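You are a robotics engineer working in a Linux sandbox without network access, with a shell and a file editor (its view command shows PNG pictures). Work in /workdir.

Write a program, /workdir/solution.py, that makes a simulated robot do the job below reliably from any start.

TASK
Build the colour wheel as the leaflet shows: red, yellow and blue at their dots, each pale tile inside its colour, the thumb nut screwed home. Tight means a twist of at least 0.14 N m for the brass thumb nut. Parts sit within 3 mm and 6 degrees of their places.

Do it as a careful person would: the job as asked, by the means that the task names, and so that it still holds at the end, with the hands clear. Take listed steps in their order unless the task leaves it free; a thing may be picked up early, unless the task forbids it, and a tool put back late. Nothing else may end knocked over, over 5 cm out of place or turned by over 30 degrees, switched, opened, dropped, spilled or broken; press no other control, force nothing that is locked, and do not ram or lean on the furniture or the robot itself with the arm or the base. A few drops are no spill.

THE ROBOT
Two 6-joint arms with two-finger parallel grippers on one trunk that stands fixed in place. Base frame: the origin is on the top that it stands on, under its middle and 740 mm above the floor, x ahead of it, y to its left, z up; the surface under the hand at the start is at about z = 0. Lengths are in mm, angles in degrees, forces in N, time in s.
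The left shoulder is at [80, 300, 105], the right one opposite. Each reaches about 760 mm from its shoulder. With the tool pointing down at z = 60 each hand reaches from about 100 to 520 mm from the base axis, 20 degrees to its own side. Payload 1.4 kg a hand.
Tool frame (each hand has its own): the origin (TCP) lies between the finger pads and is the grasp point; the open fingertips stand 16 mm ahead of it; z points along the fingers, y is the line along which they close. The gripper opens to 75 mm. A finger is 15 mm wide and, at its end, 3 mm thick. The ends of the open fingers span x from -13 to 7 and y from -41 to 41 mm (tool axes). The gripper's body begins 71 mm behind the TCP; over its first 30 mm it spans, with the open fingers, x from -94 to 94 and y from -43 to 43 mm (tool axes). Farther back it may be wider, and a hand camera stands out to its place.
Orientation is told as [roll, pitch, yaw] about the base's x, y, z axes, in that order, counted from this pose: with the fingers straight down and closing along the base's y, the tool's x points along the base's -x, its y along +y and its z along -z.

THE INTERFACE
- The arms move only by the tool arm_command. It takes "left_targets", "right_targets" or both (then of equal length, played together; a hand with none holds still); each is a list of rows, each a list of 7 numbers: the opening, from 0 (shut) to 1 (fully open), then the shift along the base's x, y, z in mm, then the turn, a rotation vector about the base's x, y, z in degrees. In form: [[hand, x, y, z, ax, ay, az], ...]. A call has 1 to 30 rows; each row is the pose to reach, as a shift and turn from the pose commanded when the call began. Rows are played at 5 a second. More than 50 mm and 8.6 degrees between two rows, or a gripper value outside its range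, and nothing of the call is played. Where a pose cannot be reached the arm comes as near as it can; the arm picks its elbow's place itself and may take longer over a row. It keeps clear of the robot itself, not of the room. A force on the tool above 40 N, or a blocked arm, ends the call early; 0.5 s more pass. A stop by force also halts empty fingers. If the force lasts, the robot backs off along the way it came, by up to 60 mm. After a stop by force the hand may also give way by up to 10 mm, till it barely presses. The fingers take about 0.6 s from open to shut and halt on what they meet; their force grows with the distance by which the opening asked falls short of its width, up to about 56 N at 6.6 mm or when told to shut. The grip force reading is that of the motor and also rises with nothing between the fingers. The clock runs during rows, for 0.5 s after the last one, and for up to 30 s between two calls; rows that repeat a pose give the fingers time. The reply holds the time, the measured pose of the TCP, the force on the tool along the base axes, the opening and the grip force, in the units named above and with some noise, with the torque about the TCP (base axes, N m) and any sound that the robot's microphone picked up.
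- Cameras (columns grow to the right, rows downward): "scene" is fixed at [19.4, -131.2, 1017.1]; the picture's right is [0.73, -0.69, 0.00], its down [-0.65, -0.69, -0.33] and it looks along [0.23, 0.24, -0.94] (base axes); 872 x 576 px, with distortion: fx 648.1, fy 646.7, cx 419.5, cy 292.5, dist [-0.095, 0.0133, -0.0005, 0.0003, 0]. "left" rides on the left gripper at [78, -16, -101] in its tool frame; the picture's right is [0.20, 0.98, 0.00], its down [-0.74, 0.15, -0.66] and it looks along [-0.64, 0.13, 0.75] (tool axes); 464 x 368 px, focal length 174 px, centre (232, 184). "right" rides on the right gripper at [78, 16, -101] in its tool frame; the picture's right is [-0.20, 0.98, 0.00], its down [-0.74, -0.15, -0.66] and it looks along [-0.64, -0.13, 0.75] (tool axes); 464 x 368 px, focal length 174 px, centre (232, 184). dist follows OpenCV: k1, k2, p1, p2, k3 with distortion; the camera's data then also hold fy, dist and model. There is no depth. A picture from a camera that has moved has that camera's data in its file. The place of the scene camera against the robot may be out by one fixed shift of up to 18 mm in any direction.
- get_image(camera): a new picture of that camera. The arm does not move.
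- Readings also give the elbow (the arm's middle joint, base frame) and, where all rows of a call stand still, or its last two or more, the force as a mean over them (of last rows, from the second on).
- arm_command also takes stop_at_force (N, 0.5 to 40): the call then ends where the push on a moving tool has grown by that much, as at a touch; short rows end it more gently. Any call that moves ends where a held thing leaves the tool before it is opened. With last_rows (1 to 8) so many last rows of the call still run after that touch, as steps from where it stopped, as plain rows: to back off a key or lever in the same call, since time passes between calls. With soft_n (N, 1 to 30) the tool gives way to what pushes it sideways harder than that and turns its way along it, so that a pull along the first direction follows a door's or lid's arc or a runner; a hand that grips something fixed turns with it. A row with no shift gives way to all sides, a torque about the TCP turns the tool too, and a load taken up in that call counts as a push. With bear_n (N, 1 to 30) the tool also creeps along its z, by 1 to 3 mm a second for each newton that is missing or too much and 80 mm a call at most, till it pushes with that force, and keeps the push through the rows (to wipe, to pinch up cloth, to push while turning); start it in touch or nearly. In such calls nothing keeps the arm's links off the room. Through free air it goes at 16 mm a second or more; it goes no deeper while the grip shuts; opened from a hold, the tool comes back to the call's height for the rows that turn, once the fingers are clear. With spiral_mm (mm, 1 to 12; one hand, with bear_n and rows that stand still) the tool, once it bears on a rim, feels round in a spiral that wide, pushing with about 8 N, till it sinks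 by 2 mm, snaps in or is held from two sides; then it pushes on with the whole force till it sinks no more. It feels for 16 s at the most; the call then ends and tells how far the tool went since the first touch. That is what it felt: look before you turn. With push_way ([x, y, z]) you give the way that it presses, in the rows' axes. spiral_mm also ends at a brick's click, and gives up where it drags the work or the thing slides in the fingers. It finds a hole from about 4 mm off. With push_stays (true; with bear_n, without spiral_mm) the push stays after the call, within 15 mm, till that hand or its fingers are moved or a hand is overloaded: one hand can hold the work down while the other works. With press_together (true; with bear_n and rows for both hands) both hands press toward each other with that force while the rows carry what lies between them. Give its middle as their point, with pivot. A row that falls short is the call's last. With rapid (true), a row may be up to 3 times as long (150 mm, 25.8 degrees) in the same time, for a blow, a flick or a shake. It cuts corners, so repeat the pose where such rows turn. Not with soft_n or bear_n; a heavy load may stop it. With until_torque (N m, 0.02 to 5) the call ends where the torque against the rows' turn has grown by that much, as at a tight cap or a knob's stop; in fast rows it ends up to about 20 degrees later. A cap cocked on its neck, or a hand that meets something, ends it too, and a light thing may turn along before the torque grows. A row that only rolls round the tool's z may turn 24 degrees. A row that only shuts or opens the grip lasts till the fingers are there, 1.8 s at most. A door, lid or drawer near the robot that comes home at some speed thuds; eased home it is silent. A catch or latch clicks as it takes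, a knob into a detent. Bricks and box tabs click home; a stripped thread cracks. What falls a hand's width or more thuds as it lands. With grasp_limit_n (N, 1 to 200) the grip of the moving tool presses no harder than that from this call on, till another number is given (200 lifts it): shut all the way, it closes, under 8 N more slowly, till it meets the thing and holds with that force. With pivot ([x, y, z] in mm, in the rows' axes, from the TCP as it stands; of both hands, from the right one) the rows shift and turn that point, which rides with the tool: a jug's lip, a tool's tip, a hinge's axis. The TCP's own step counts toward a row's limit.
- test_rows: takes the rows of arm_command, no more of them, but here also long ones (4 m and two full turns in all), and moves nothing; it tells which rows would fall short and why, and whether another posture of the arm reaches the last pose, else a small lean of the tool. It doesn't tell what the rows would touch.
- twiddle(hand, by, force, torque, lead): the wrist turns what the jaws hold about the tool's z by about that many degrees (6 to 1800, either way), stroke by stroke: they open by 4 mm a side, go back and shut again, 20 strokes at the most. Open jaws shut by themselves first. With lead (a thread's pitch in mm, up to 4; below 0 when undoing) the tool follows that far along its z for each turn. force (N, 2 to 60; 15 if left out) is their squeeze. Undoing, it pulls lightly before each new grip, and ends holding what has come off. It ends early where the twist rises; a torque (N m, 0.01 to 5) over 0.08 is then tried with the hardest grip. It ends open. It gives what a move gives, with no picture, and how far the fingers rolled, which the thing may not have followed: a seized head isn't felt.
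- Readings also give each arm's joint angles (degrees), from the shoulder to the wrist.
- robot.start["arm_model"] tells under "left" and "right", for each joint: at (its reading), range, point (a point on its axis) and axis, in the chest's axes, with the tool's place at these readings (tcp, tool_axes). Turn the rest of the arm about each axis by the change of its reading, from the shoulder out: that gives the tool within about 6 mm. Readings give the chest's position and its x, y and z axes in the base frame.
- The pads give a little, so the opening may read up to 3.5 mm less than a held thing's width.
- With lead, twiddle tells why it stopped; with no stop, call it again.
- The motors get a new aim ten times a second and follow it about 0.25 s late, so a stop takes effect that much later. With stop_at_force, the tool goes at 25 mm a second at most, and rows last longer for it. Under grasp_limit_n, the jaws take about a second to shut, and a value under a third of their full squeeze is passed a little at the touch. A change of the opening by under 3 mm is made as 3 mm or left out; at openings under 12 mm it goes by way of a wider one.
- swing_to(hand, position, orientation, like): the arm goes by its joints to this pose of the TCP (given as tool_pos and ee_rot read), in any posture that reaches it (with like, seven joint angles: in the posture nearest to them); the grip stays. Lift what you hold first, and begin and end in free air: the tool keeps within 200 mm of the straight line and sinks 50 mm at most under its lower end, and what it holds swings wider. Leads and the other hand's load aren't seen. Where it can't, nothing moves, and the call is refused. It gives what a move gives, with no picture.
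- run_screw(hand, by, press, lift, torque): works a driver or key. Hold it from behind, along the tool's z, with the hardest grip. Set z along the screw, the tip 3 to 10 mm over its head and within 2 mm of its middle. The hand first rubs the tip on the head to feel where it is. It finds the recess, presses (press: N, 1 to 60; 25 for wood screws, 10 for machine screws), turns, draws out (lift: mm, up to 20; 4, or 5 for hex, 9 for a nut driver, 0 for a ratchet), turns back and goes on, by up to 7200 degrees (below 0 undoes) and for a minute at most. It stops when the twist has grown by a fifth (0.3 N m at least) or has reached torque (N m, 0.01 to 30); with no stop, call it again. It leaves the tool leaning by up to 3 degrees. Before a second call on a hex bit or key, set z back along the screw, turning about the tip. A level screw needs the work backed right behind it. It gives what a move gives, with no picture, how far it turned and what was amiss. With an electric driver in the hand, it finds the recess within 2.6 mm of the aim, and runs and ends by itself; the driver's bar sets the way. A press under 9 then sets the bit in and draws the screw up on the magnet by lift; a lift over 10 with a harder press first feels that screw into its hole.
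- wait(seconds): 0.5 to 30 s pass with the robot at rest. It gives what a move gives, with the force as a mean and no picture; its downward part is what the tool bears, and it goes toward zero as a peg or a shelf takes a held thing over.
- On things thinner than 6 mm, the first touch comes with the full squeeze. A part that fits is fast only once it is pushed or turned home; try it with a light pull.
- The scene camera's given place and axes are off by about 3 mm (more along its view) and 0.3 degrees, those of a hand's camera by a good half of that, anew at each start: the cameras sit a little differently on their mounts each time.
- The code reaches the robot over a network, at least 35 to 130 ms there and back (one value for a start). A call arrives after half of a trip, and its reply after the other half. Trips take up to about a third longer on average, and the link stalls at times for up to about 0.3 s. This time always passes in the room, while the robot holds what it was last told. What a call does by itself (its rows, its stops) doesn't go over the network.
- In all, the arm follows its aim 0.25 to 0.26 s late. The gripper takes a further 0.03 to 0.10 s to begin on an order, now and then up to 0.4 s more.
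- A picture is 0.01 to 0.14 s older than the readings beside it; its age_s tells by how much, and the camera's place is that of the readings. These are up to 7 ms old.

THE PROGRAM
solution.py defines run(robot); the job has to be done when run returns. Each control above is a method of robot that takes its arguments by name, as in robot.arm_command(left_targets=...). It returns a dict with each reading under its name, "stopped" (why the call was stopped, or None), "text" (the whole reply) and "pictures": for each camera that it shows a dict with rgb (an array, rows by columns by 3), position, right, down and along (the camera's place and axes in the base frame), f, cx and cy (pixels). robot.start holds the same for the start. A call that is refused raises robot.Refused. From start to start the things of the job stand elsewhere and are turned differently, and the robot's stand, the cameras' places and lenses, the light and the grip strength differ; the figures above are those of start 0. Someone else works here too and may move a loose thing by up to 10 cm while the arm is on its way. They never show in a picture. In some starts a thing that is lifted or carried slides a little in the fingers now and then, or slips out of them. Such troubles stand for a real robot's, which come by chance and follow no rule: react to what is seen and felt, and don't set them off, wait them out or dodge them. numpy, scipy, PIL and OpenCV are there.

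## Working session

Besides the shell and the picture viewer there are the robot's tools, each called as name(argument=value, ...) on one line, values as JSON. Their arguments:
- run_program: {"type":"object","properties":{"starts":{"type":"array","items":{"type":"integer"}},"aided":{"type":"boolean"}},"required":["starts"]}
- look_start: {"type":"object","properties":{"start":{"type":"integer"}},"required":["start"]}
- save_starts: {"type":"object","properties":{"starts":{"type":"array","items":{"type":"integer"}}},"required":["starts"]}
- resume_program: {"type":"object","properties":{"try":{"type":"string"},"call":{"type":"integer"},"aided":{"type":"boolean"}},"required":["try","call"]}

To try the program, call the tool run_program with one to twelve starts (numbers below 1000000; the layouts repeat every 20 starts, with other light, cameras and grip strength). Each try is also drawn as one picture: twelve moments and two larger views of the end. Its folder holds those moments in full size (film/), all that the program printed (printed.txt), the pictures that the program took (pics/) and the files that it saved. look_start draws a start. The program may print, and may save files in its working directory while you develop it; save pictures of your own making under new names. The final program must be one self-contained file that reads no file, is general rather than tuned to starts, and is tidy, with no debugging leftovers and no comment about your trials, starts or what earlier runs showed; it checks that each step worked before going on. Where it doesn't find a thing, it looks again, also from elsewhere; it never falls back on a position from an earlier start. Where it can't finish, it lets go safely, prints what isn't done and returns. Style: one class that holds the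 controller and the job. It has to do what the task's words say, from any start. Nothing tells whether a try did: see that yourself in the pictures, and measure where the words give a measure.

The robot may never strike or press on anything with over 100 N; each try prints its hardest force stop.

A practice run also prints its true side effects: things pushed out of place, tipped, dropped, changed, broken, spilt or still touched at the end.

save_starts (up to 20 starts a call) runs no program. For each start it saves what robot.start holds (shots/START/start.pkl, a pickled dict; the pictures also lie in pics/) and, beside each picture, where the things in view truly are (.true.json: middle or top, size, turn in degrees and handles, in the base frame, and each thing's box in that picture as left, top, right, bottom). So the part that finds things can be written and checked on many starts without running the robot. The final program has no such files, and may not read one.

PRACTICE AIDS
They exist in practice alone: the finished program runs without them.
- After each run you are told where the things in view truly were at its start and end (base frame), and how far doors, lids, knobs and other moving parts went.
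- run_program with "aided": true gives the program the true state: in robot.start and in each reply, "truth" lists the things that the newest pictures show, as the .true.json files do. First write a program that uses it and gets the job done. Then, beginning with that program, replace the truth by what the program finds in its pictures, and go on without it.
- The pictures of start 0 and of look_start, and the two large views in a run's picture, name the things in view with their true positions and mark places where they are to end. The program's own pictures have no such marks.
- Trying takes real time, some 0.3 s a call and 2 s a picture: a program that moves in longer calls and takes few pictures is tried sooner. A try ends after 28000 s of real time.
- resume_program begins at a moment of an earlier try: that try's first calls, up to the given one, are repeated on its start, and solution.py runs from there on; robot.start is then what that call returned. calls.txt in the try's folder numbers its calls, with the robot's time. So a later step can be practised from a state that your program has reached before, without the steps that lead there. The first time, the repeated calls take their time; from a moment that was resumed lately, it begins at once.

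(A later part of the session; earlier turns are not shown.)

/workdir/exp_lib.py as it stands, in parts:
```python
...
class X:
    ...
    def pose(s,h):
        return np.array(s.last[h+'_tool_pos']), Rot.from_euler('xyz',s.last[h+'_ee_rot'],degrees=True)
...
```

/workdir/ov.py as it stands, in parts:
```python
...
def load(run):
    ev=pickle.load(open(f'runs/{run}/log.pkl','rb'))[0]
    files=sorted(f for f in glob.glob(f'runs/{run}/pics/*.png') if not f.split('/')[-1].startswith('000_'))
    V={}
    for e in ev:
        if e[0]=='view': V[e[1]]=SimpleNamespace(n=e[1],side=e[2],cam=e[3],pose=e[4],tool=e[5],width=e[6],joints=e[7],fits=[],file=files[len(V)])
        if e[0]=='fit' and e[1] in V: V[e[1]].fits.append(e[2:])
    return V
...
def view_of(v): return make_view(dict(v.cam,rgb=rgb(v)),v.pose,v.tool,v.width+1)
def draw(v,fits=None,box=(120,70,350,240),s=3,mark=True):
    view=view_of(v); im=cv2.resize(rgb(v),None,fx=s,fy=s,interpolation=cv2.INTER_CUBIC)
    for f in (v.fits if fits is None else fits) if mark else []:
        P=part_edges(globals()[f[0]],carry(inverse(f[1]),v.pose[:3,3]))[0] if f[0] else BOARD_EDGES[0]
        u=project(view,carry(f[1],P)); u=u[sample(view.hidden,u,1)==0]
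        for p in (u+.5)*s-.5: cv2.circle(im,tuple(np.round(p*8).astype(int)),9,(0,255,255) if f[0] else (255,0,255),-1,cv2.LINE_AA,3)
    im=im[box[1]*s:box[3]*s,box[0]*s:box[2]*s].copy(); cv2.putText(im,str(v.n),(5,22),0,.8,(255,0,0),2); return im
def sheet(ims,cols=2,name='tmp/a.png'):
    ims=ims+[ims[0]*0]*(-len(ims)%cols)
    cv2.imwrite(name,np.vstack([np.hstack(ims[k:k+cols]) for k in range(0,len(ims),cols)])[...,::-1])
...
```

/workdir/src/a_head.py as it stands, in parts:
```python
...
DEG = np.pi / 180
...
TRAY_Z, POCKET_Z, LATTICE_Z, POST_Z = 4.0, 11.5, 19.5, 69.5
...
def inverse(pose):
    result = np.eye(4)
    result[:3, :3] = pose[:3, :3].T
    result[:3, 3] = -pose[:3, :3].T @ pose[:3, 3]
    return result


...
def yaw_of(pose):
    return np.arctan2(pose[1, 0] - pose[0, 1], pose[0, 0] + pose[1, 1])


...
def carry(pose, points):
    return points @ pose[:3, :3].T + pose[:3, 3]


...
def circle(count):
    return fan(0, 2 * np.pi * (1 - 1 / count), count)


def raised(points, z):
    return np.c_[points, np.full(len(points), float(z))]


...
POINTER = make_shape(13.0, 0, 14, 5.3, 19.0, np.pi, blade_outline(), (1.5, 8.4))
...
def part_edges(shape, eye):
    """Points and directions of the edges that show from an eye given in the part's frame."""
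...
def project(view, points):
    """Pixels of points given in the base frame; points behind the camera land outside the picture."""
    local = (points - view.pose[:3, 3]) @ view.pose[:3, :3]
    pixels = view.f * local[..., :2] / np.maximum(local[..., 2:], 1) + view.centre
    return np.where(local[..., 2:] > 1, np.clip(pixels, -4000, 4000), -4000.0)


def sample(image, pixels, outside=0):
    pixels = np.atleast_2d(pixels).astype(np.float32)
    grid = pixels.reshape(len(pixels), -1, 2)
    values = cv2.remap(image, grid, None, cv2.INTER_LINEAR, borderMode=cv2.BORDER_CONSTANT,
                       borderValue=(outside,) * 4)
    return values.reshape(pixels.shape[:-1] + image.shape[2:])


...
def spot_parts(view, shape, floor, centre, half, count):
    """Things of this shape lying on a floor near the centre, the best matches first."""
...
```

View /workdir/start0/pics/000_scene.png

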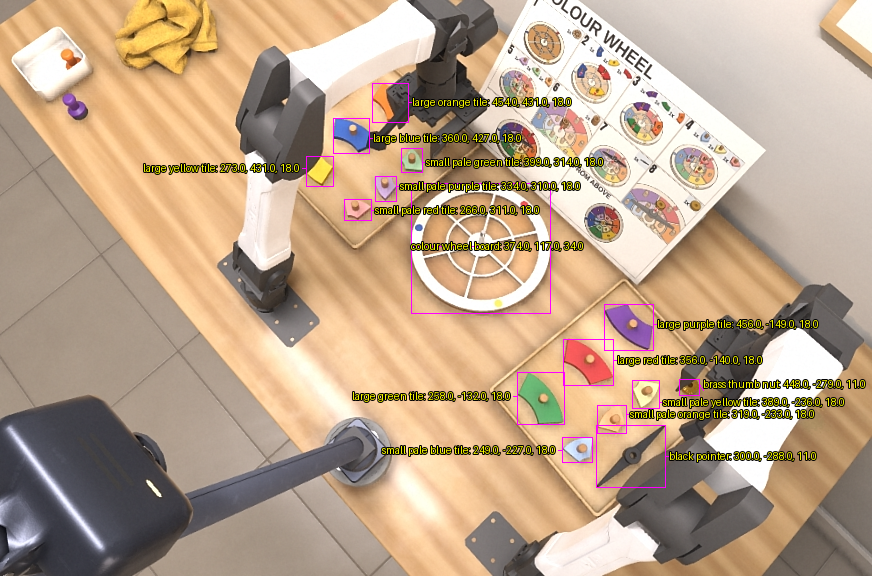

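```bash
cd /workdir && cat > col.py <<'EOF'
from ov import *
import json
def hsv(rgb): return cv2.cvtColor((np.array(rgb)/255).astype(np.float32).reshape(1,1,3),cv2.COLOR_RGB2HSV).ravel()
def face_rgb(view,shape,pose):
    if shape.plate: xy=shape.points-shape.normals*(1.0 if shape is POINTER else 3.0)
    else: xy=shape.normals*(shape.radius+shape.hole)/2
    px=project(view,carry(pose,raised(xy,shape.face))); sh=sample(view.hidden,px,1)==0
    return np.median(sample(view.image,px[sh]),axis=0)
for run in sys.argv[1:]:
    s=int(run.split('start')[1]); V=load(run)
    T=json.load(open(f'shots/{s%20}/pics/000_scene.true.json'))
    T=T if isinstance(T,list) else T.get('things',T)
    W={}
    for n,v in V.items():
        for f in v.fits:
            if f[0] is None and len(W.setdefault(v.side,[]))<6:
                view=view_of(v); px=project(view,carry(f[1],raised(circle(60)*107,0))); sh=sample(view.hidden,px,1)==0
                W[v.side].append(np.median(sample(view.image,px[sh]),axis=0))
    for side in W: print(run,side,'white',*[w.round() for w in W[side]])
    seen={}
    for n,v in V.items():
        if not any(f[0] for f in v.fits) or n>30: continue
        view=view_of(v); w=np.median([x/x.max() for x in W[v.side]],axis=0)
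        for f in v.fits:
            if f[0] and f[1][2,3]<9:
                c=face_rgb(view,globals()[f[0]],f[1]); key=(f[0],v.side,*(f[1][:2,3]/25).round())
                seen.setdefault(key,[]).append('%d:%.0f/%.2f>%.0f/%.2f/%.2f'%(n,*hsv(c)[:2],*hsv(c/w)))
    for k in sorted(seen): 
        if k[0]!='LARGE': print('  ',k[0],k[1][0],*seen[k])
EOF
python3 col.py 006_start0 006_start1 006_start9 007_start13 2>&1 | head -90
```

```text
006_start0 left white [234. 232. 225.] [240. 236. 226.] [239. 236. 228.] [242. 239. 230.] [239. 235. 227.] [247. 241. 231.]
006_start0 right white [255. 249. 239.] [254. 244. 230.] [254. 241. 225.] [254. 243. 228.]
   POINTER r 18:28/0.33>27/0.25/0.35
   SMALL l 7:6/0.34>2/0.31/0.77 8:7/0.28>2/0.25/0.95
   SMALL l 6:281/0.17>270/0.20/0.93
   SMALL l 6:99/0.26>106/0.24/0.53 9:109/0.20>121/0.18/0.85
   SMALL r 16:231/0.14>225/0.22/0.91
   SMALL r 15:26/0.56>26/0.51/0.92 18:34/0.44>35/0.37/1.00
   SMALL r 15:42/0.39>45/0.33/0.84 18:42/0.39>46/0.32/0.91
   SPACER l 6:28/0.47>28/0.44/0.45
006_start1 left white [254. 251. 227.] [241. 231. 207.] [250. 240. 216.] [247. 237. 215.] [254. 247. 219.] [231. 220. 197.]
006_start1 right white [237. 226. 204.] [231. 220. 201.] [215. 206. 188.] [249. 239. 217.] [212. 201. 185.] [234. 223. 205.]
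   POINTER r 18:38/0.32>40/0.22/0.35
   SMALL l 7:15/0.32>1/0.21/0.99
   SMALL l 6:308/0.16>269/0.22/0.92 7:327/0.19>284/0.20/0.76
   SMALL l 6:96/0.26>123/0.19/0.79 7:85/0.32>102/0.24/0.66
   SMALL r 17:211/0.14>216/0.24/1.02
   SPACER l 6:29/0.57>28/0.50/0.57 9:31/0.53>30/0.45/0.78
006_start9 left white [252. 250. 232.] [237. 229. 207.] [251. 251. 233.] [226. 220. 202.] [211. 206. 190.] [212. 209. 193.]
006_start9 right white [231. 221. 201.] [242. 232. 210.] [229. 218. 197.] [240. 229. 211.] [220. 211. 191.] [218. 209. 190.]
   NUT r 15:40/0.79>42/0.76/0.38 18:40/0.82>42/0.80/0.36
   SMALL l 7:6/0.30>353/0.26/0.73
   SMALL l 6:297/0.15>272/0.22/0.96
   SMALL l 6:103/0.23>125/0.18/0.74 9:96/0.24>114/0.17/0.72
   SMALL r 16:217/0.16>220/0.27/0.92 17:212/0.16>218/0.27/1.02
   SMALL r 15:31/0.49>30/0.41/0.98
   SMALL r 15:48/0.36>54/0.26/0.98 17:45/0.42>49/0.33/0.91 18:48/0.37>53/0.27/0.94
   SPACER l 6:29/0.53>28/0.48/0.46 9:31/0.52>29/0.47/0.58
007_start13 left white [255. 255. 238.] [255. 255. 254.] [255. 250. 229.] [255. 254. 243.] [255. 255. 248.] [255. 255. 239.]
   SMALL l 8:23/0.22>13/0.17/1.00
   SMALL l 7:322/0.15>301/0.15/0.95
   SMALL l 7:89/0.26>95/0.22/0.88 10:87/0.25>93/0.21/0.97
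   SPACER l 7:28/0.51>27/0.48/0.57
```

```bash
cd /workdir && for r in runs/006* runs/007*; do s=${r##*start}; echo $r $(python3 -c "
import json
T=json.load(open('shots/$s/pics/000_scene.true.json'))
T=T if isinstance(T,list) else T.get('things',T)
print([t for t in T if 'board' in str(t)][0])" | cut -c1-200); for side in left right; do grep "calib $side" $r/notes.txt | tail -1 | cut -c14-; done; done; python3 -c "
import pickle,numpy as np
st=pickle.load(open('shots/0/start.pkl','rb')); m=st['arm_model']['left']
for k in m: print(k,np.round(m[k],2).tolist())"
```

```text
runs/006_start0 {'name': 'colour wheel board', 'centre': [374.0, 117.0, 34.0], 'size': [232.0, 232.0, 69.0], 'yaw': -89.0, 'tilt': 0, 'foot_top_z': [0.0, 69.0], 'box': [411, 183, 550, 313]}
 calib left [0.00 0.20 -0.14 -3.85 0.55 -1.01] [1.52 0.93 0.97] 4.95 worst 1.20 board [390.43 118.03 21.90] 0.59
4 calib right [-0.00 0.21 0.31 -1.40 0.77 -4.87] [-0.04 0.83 -1.45] 5.46 worst 2.98 board [378.16 112.74 22.75] 0.54
runs/006_start1 {'name': 'colour wheel board', 'centre': [339.0, -5.0, 34.0], 'size': [232.0, 232.0, 69.0], 'yaw': -91.0, 'tilt': 0, 'foot_top_z': [0.0, 69.0], 'box': [401, 227, 515, 323]}
 calib left [-0.00 0.26 0.08 -1.01 1.78 1.80] [-0.06 0.61 -0.66] 1.34 worst 2.06 board [346.68 -3.27 22.17] -0.86
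4 calib right [0.00 0.21 0.65 -0.69 -0.06 -0.71] [0.44 -0.58 -3.58] 6.71 worst 3.99 board [340.08 -4.77 22.32] -1.20
runs/006_start9 {'name': 'colour wheel board', 'centre': [358.0, -6.0, 34.0], 'size': [232.0, 232.0, 69.0], 'yaw': -88.0, 'tilt': 0, 'foot_top_z': [0.0, 69.0], 'box': [404, 244, 516, 338]}
 calib left [-0.00 -0.06 0.49 2.21 1.80 -2.06] [-0.38 1.05 -1.62] -0.06 worst 3.23 board [351.20 -0.09 22.23] 1.85
4 calib right [-0.00 0.38 0.13 -1.08 0.48 0.83] [-0.45 2.63 1.65] 3.40 worst 2.23 board [361.23 -5.46 22.16] 1.52
runs/007_start0 {'name': 'colour wheel board', 'centre': [374.0, 117.0, 34.0], 'size': [232.0, 232.0, 69.0], 'yaw': -89.0, 'tilt': 0, 'foot_top_z': [0.0, 69.0], 'box': [411, 183, 550, 313]}
 calib left [-0.00 0.14 -0.40 -3.57 0.57 -1.00] [1.72 0.64 1.61] 1.76 worst 1.22 board [390.23 118.22 19.51] 0.58
runs/007_start1 {'name': 'colour wheel board', 'centre': [339.0, -5.0, 34.0], 'size': [232.0, 232.0, 69.0], 'yaw': -91.0, 'tilt': 0, 'foot_top_z': [0.0, 69.0], 'box': [401, 227, 515, 323]}
 calib left [-0.00 0.23 -0.05 -0.82 1.81 1.70] [-0.27 -0.91 1.29] 0.71 worst 2.53 board [345.04 -3.61 19.13] -1.18
runs/007_start13 {'name': 'colour wheel board', 'centre': [343.0, -2.0, 34.0], 'size': [232.0, 232.0, 69.0], 'yaw': -92.0, 'tilt': 0, 'foot_top_z': [0.0, 69.0], 'box': [386, 234, 512, 345]}
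 calib left [-0.00 0.06 0.29 2.97 0.71 -1.20] [0.16 1.97 -1.24] -1.91 worst 2.76 board [328.80 -1.11 19.13] -2.26
runs/007_start9 {'name': 'colour wheel board', 'centre': [358.0, -6.0, 34.0], 'size': [232.0, 232.0, 69.0], 'yaw': -88.0, 'tilt': 0, 'foot_top_z': [0.0, 69.0], 'box': [404, 244, 516, 338]}
 calib left [-0.00 0.05 0.46 2.16 1.78 -1.93] [-0.66 0.26 -0.81] -0.81 worst 2.87 board [349.62 -0.97 19.18] 1.80
at [0.53, 25.29, 0.0, 75.65, 80.26, 89.52, 0.73]
range [[-148.0, 173.0], [-88.0, 118.0], [0.0, 0.0], [2.0, 175.0], [-88.0, 88.0], [2.0, 178.0], [-118.0, 118.0]]
point [[60.0, 300.0, -40.9], [80.0, 299.8, 0.0], [80.0, 299.8, 0.0], [192.8, 298.7, 238.7], [444.7, 296.4, 251.1], [482.6, 296.1, 176.3], [442.4, 296.2, 141.9]]
axis [[0.0, 0.0, -1.0], [0.01, 1.0, 0.0], [0.0, 0.0, 0.0], [0.01, 1.0, 0.0], [0.01, 1.0, 0.0], [1.0, -0.01, -0.02], [0.02, 0.01, 1.0]]Traceback (most recent call last):
  File "<string>", line 4, in <module>
    for k in m: print(k,np.round(m[k],2).tolist())
                        ~~~~~~~~^^^^^^^^
    return _wrapfunc(a, 'round', decimals=decimals, out=out)
    return _wrapit(obj, method, *args, **kwds)
    result = getattr(arr, method)(*args, **kwds)
numpy._core._exceptions._UFuncOutputCastingError: Cannot cast ufunc 'multiply' output from dtype('float64') to dtype('bool') with casting rule 'same_kind'
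```

```bash
cd /workdir && grep -n "saw\|calib" runs/006_start1/notes.txt | cut -c1-130 | head -40; python3 ov.py 006_start1 15 16 17 18 -f -r && python3 - <<'EOF'
import cv2
im=cv2.imread('/workdir/tmp/a.png'); a=[im[:270,:464],im[:270,464:928],im[:270,928:],im[270:,:464]]
import numpy as np
cv2.imwrite('/workdir/tmp/a.png',cv2.resize(np.vstack([np.hstack(a[:2]),np.hstack(a[2:])]),None,fx=1.5,fy=1.5))
EOF
```

```text
1:   3.2 c2 p1 calib left [-0.00 -0.02 -0.02 -0.82 1.58 0.00] [0.00 0.00 -0.00] 0.48 worst 0.01 board [341.58 -2.83 22.00] -3.09
2:   7.9 c4 p2 calib left [-0.00 0.25 -0.07 -0.89 1.63 1.31] [0.08 0.80 0.65] 1.49 worst 0.54 board [345.53 -4.17 22.16] -1.78
3:  12.1 c6 p3 calib left [-0.00 0.55 -0.22 -1.05 1.74 1.42] [-0.09 0.42 0.22] 2.83 worst 1.41 board [346.09 -5.71 22.17] -1.77
4:  16.2 c8 p4 calib left [-0.00 0.54 -0.19 -1.05 1.79 1.57] [0.05 0.17 -0.01] 2.79 worst 1.58 board [345.67 -5.13 22.46] -1.57
5:  20.4 c10 p5 calib left [-0.00 0.26 0.08 -1.01 1.78 1.80] [-0.06 0.61 -0.66] 1.34 worst 2.06 board [346.68 -3.27 22.17] -0.86
6:  23.6 c12 p6   saw large blue tile 0.95 [357.10 331.73 4.50] 5.14 [219.89 0.62 0.65]
7:  23.6 c12 p6   saw pale green tile 1.00 [376.12 211.64 3.40] -29.20 [96.21 0.26 0.76]
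8:  23.6 c12 p6   saw pale purple tile 0.99 [308.43 217.89 3.99] 150.78 [308.29 0.16 0.81]
9:  23.6 c12 p6   saw spacer 0.77 [443.57 196.94 3.26] 0.00 [28.65 0.57 0.57]
10:  29.6 c14 p7   saw large yellow tile 0.99 [265.47 349.52 4.47] 160.64 [49.07 0.77 0.99]
11:  29.6 c14 p7   saw pale orange tile 0.94 [242.13 228.83 5.89] 20.53 [14.65 0.32 0.99]
12:  29.6 c14 p7   saw pale yellow tile 0.93 [376.55 210.08 2.04] -29.11 [85.19 0.32 0.64]
13:  29.6 c14 p7   saw pale red tile 0.85 [308.09 216.74 3.90] 151.27 [326.65 0.19 0.72]
14:  40.9 c18 p9   saw large orange tile 0.90 [452.22 317.43 2.27] -20.64 [23.39 0.83 0.77]
15:  40.9 c18 p9   saw spacer 0.81 [444.11 195.26 1.44] 0.00 [30.93 0.53 0.78]
16:  50.2 c21 p10 calib right [0.00 -0.05 -0.04 0.16 0.03 0.00] [0.00 0.04 -0.04] 5.78 worst 0.01 board [341.18 -7.64 22.00] -1.68
17:  55.5 c23 p11 calib right [-0.00 0.83 -0.09 -0.74 -0.13 -0.74] [1.16 -1.49 -1.43] 10.14 worst 1.72 board [340.88 -3.31 22.51] 
18:  59.8 c25 p12 calib right [0.00 0.78 -0.10 -0.65 -0.05 -1.04] [1.29 -1.48 -1.42] 9.75 worst 2.07 board [340.80 -3.60 21.94] -0
19:  64.0 c27 p13 calib right [-0.00 0.86 -0.01 -0.72 -0.07 -0.45] [0.54 -1.85 -1.69] 10.45 worst 2.41 board [342.32 -4.31 22.40] 
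20:  68.1 c29 p14 calib right [0.00 0.21 0.65 -0.69 -0.06 -0.71] [0.44 -0.58 -3.58] 6.71 worst 3.99 board [340.08 -4.77 22.32] -1.
21:  71.3 c31 p15   saw large purple tile 0.85 [431.15 -218.94 0.98] -167.72 [286.11 0.48 0.42]
22:  71.3 c31 p15   saw large red tile 0.85 [335.47 -225.67 3.30] 13.70 [2.38 0.71 0.77]
23:  76.1 c33 p16   saw large green tile 0.89 [235.63 -235.39 4.83] -0.14 [122.50 0.48 0.65]
24:  76.1 c33 p16   saw large red tile 0.88 [334.96 -225.60 2.08] 14.58 [3.50 0.74 0.78]
25:  80.9 c35 p17   saw pale blue tile 0.86 [238.05 -331.72 7.56] 76.09 [210.65 0.14 0.89]
26:  86.3 c37 p18   saw pointer 0.79 [302.17 -383.84 0.90] 6.06 [38.25 0.32 0.35]
```

View /workdir/tmp/a.png

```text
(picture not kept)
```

```bash
cd /workdir && cat > sp.py <<'EOF'
from ov import *
import time
V=load(sys.argv[1]); ims=[]
for n in map(int,sys.argv[2:]):
    v=V[n]; view=view_of(v); c=carry(v.tool,np.array([-10.,0,0])); F=[]
    for name in ('SMALL','NUT','SPACER','POINTER'):
        sh=globals()[name]; t=time.time()
        for f in spot_parts(view,sh,TRAY_Z,c,140,12):
            whole=len(part_edges(sh,carry(inverse(f.pose),view.pose[:3,3]))[0])
            print(n,name,'share %.2f'%f.share,f.count,whole,f.pose[:3,3].round(),'%.0f'%(yaw_of(f.pose)/DEG),f.colour.round(2))
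            F.append((name,f.pose))
    ims.append(draw(v,F,box=(60,0,400,250),s=2))
sheet(ims)
EOF
python3 sp.py 006_start1 15 17 18
```

```text
15 SMALL share 0.89 128 128 [ 312. -324.    4.] 101 [29.97  0.5   0.87]
15 SMALL share 0.72 127 127 [ 382. -316.    5.] -74 [45.03  0.41  0.78]
15 SPACER share 0.63 43 83 [ 441. -341.    4.] 0 [38.71  0.8   0.4 ]
15 SPACER share 0.58 83 83 [ 302. -374.    5.] 0 [35.72  0.15  0.4 ]
17 SMALL share 0.88 92 92 [ 238. -332.    8.] 76 [210.5    0.14   0.89]
17 SMALL share 0.75 118 118 [ 378. -318.    3.] -74 [43.84  0.42  0.85]
17 SMALL share 0.71 126 125 [ 309. -325.    4.] 99 [29.36  0.56  0.92]
17 NUT share 0.51 57 57 [ 236. -338.    4.] 0 [141.69   0.03   0.81]
17 NUT share 0.47 80 80 [ 305. -324.    5.] 0 [29.24  0.58  0.92]
17 SPACER share 0.51 80 80 [ 303. -313.    5.] -0 [27.44  0.55  0.59]
18 SMALL share 0.85 91 91 [ 311. -323.    4.] 101 [30.77  0.49  0.91]
18 SMALL share 0.84 126 126 [ 381. -316.    3.] -74 [47.14  0.38  0.87]
18 SMALL share 0.47 126 127 [ 446. -343.    3.] 0 [32.19  0.55  0.45]
18 NUT share 0.58 83 83 [ 445. -347.    4.] 0 [37.96  0.81  0.43]
18 NUT share 0.56 77 77 [ 302. -385.    2.] 0 [34.77  0.14  0.32]
18 SPACER share 0.71 77 77 [ 301. -378.    4.] 0 [32.58  0.14  0.32]
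18 SPACER share 0.65 82 82 [ 440. -345.    3.] -0 [38.44  0.81  0.42]
18 SPACER share 0.45 51 51 [ 315. -316.    4.] 0 [30.3   0.53  0.78]
18 POINTER share 0.87 125 151 [ 302. -384.    1.] 6 [38.25  0.32  0.35]
```

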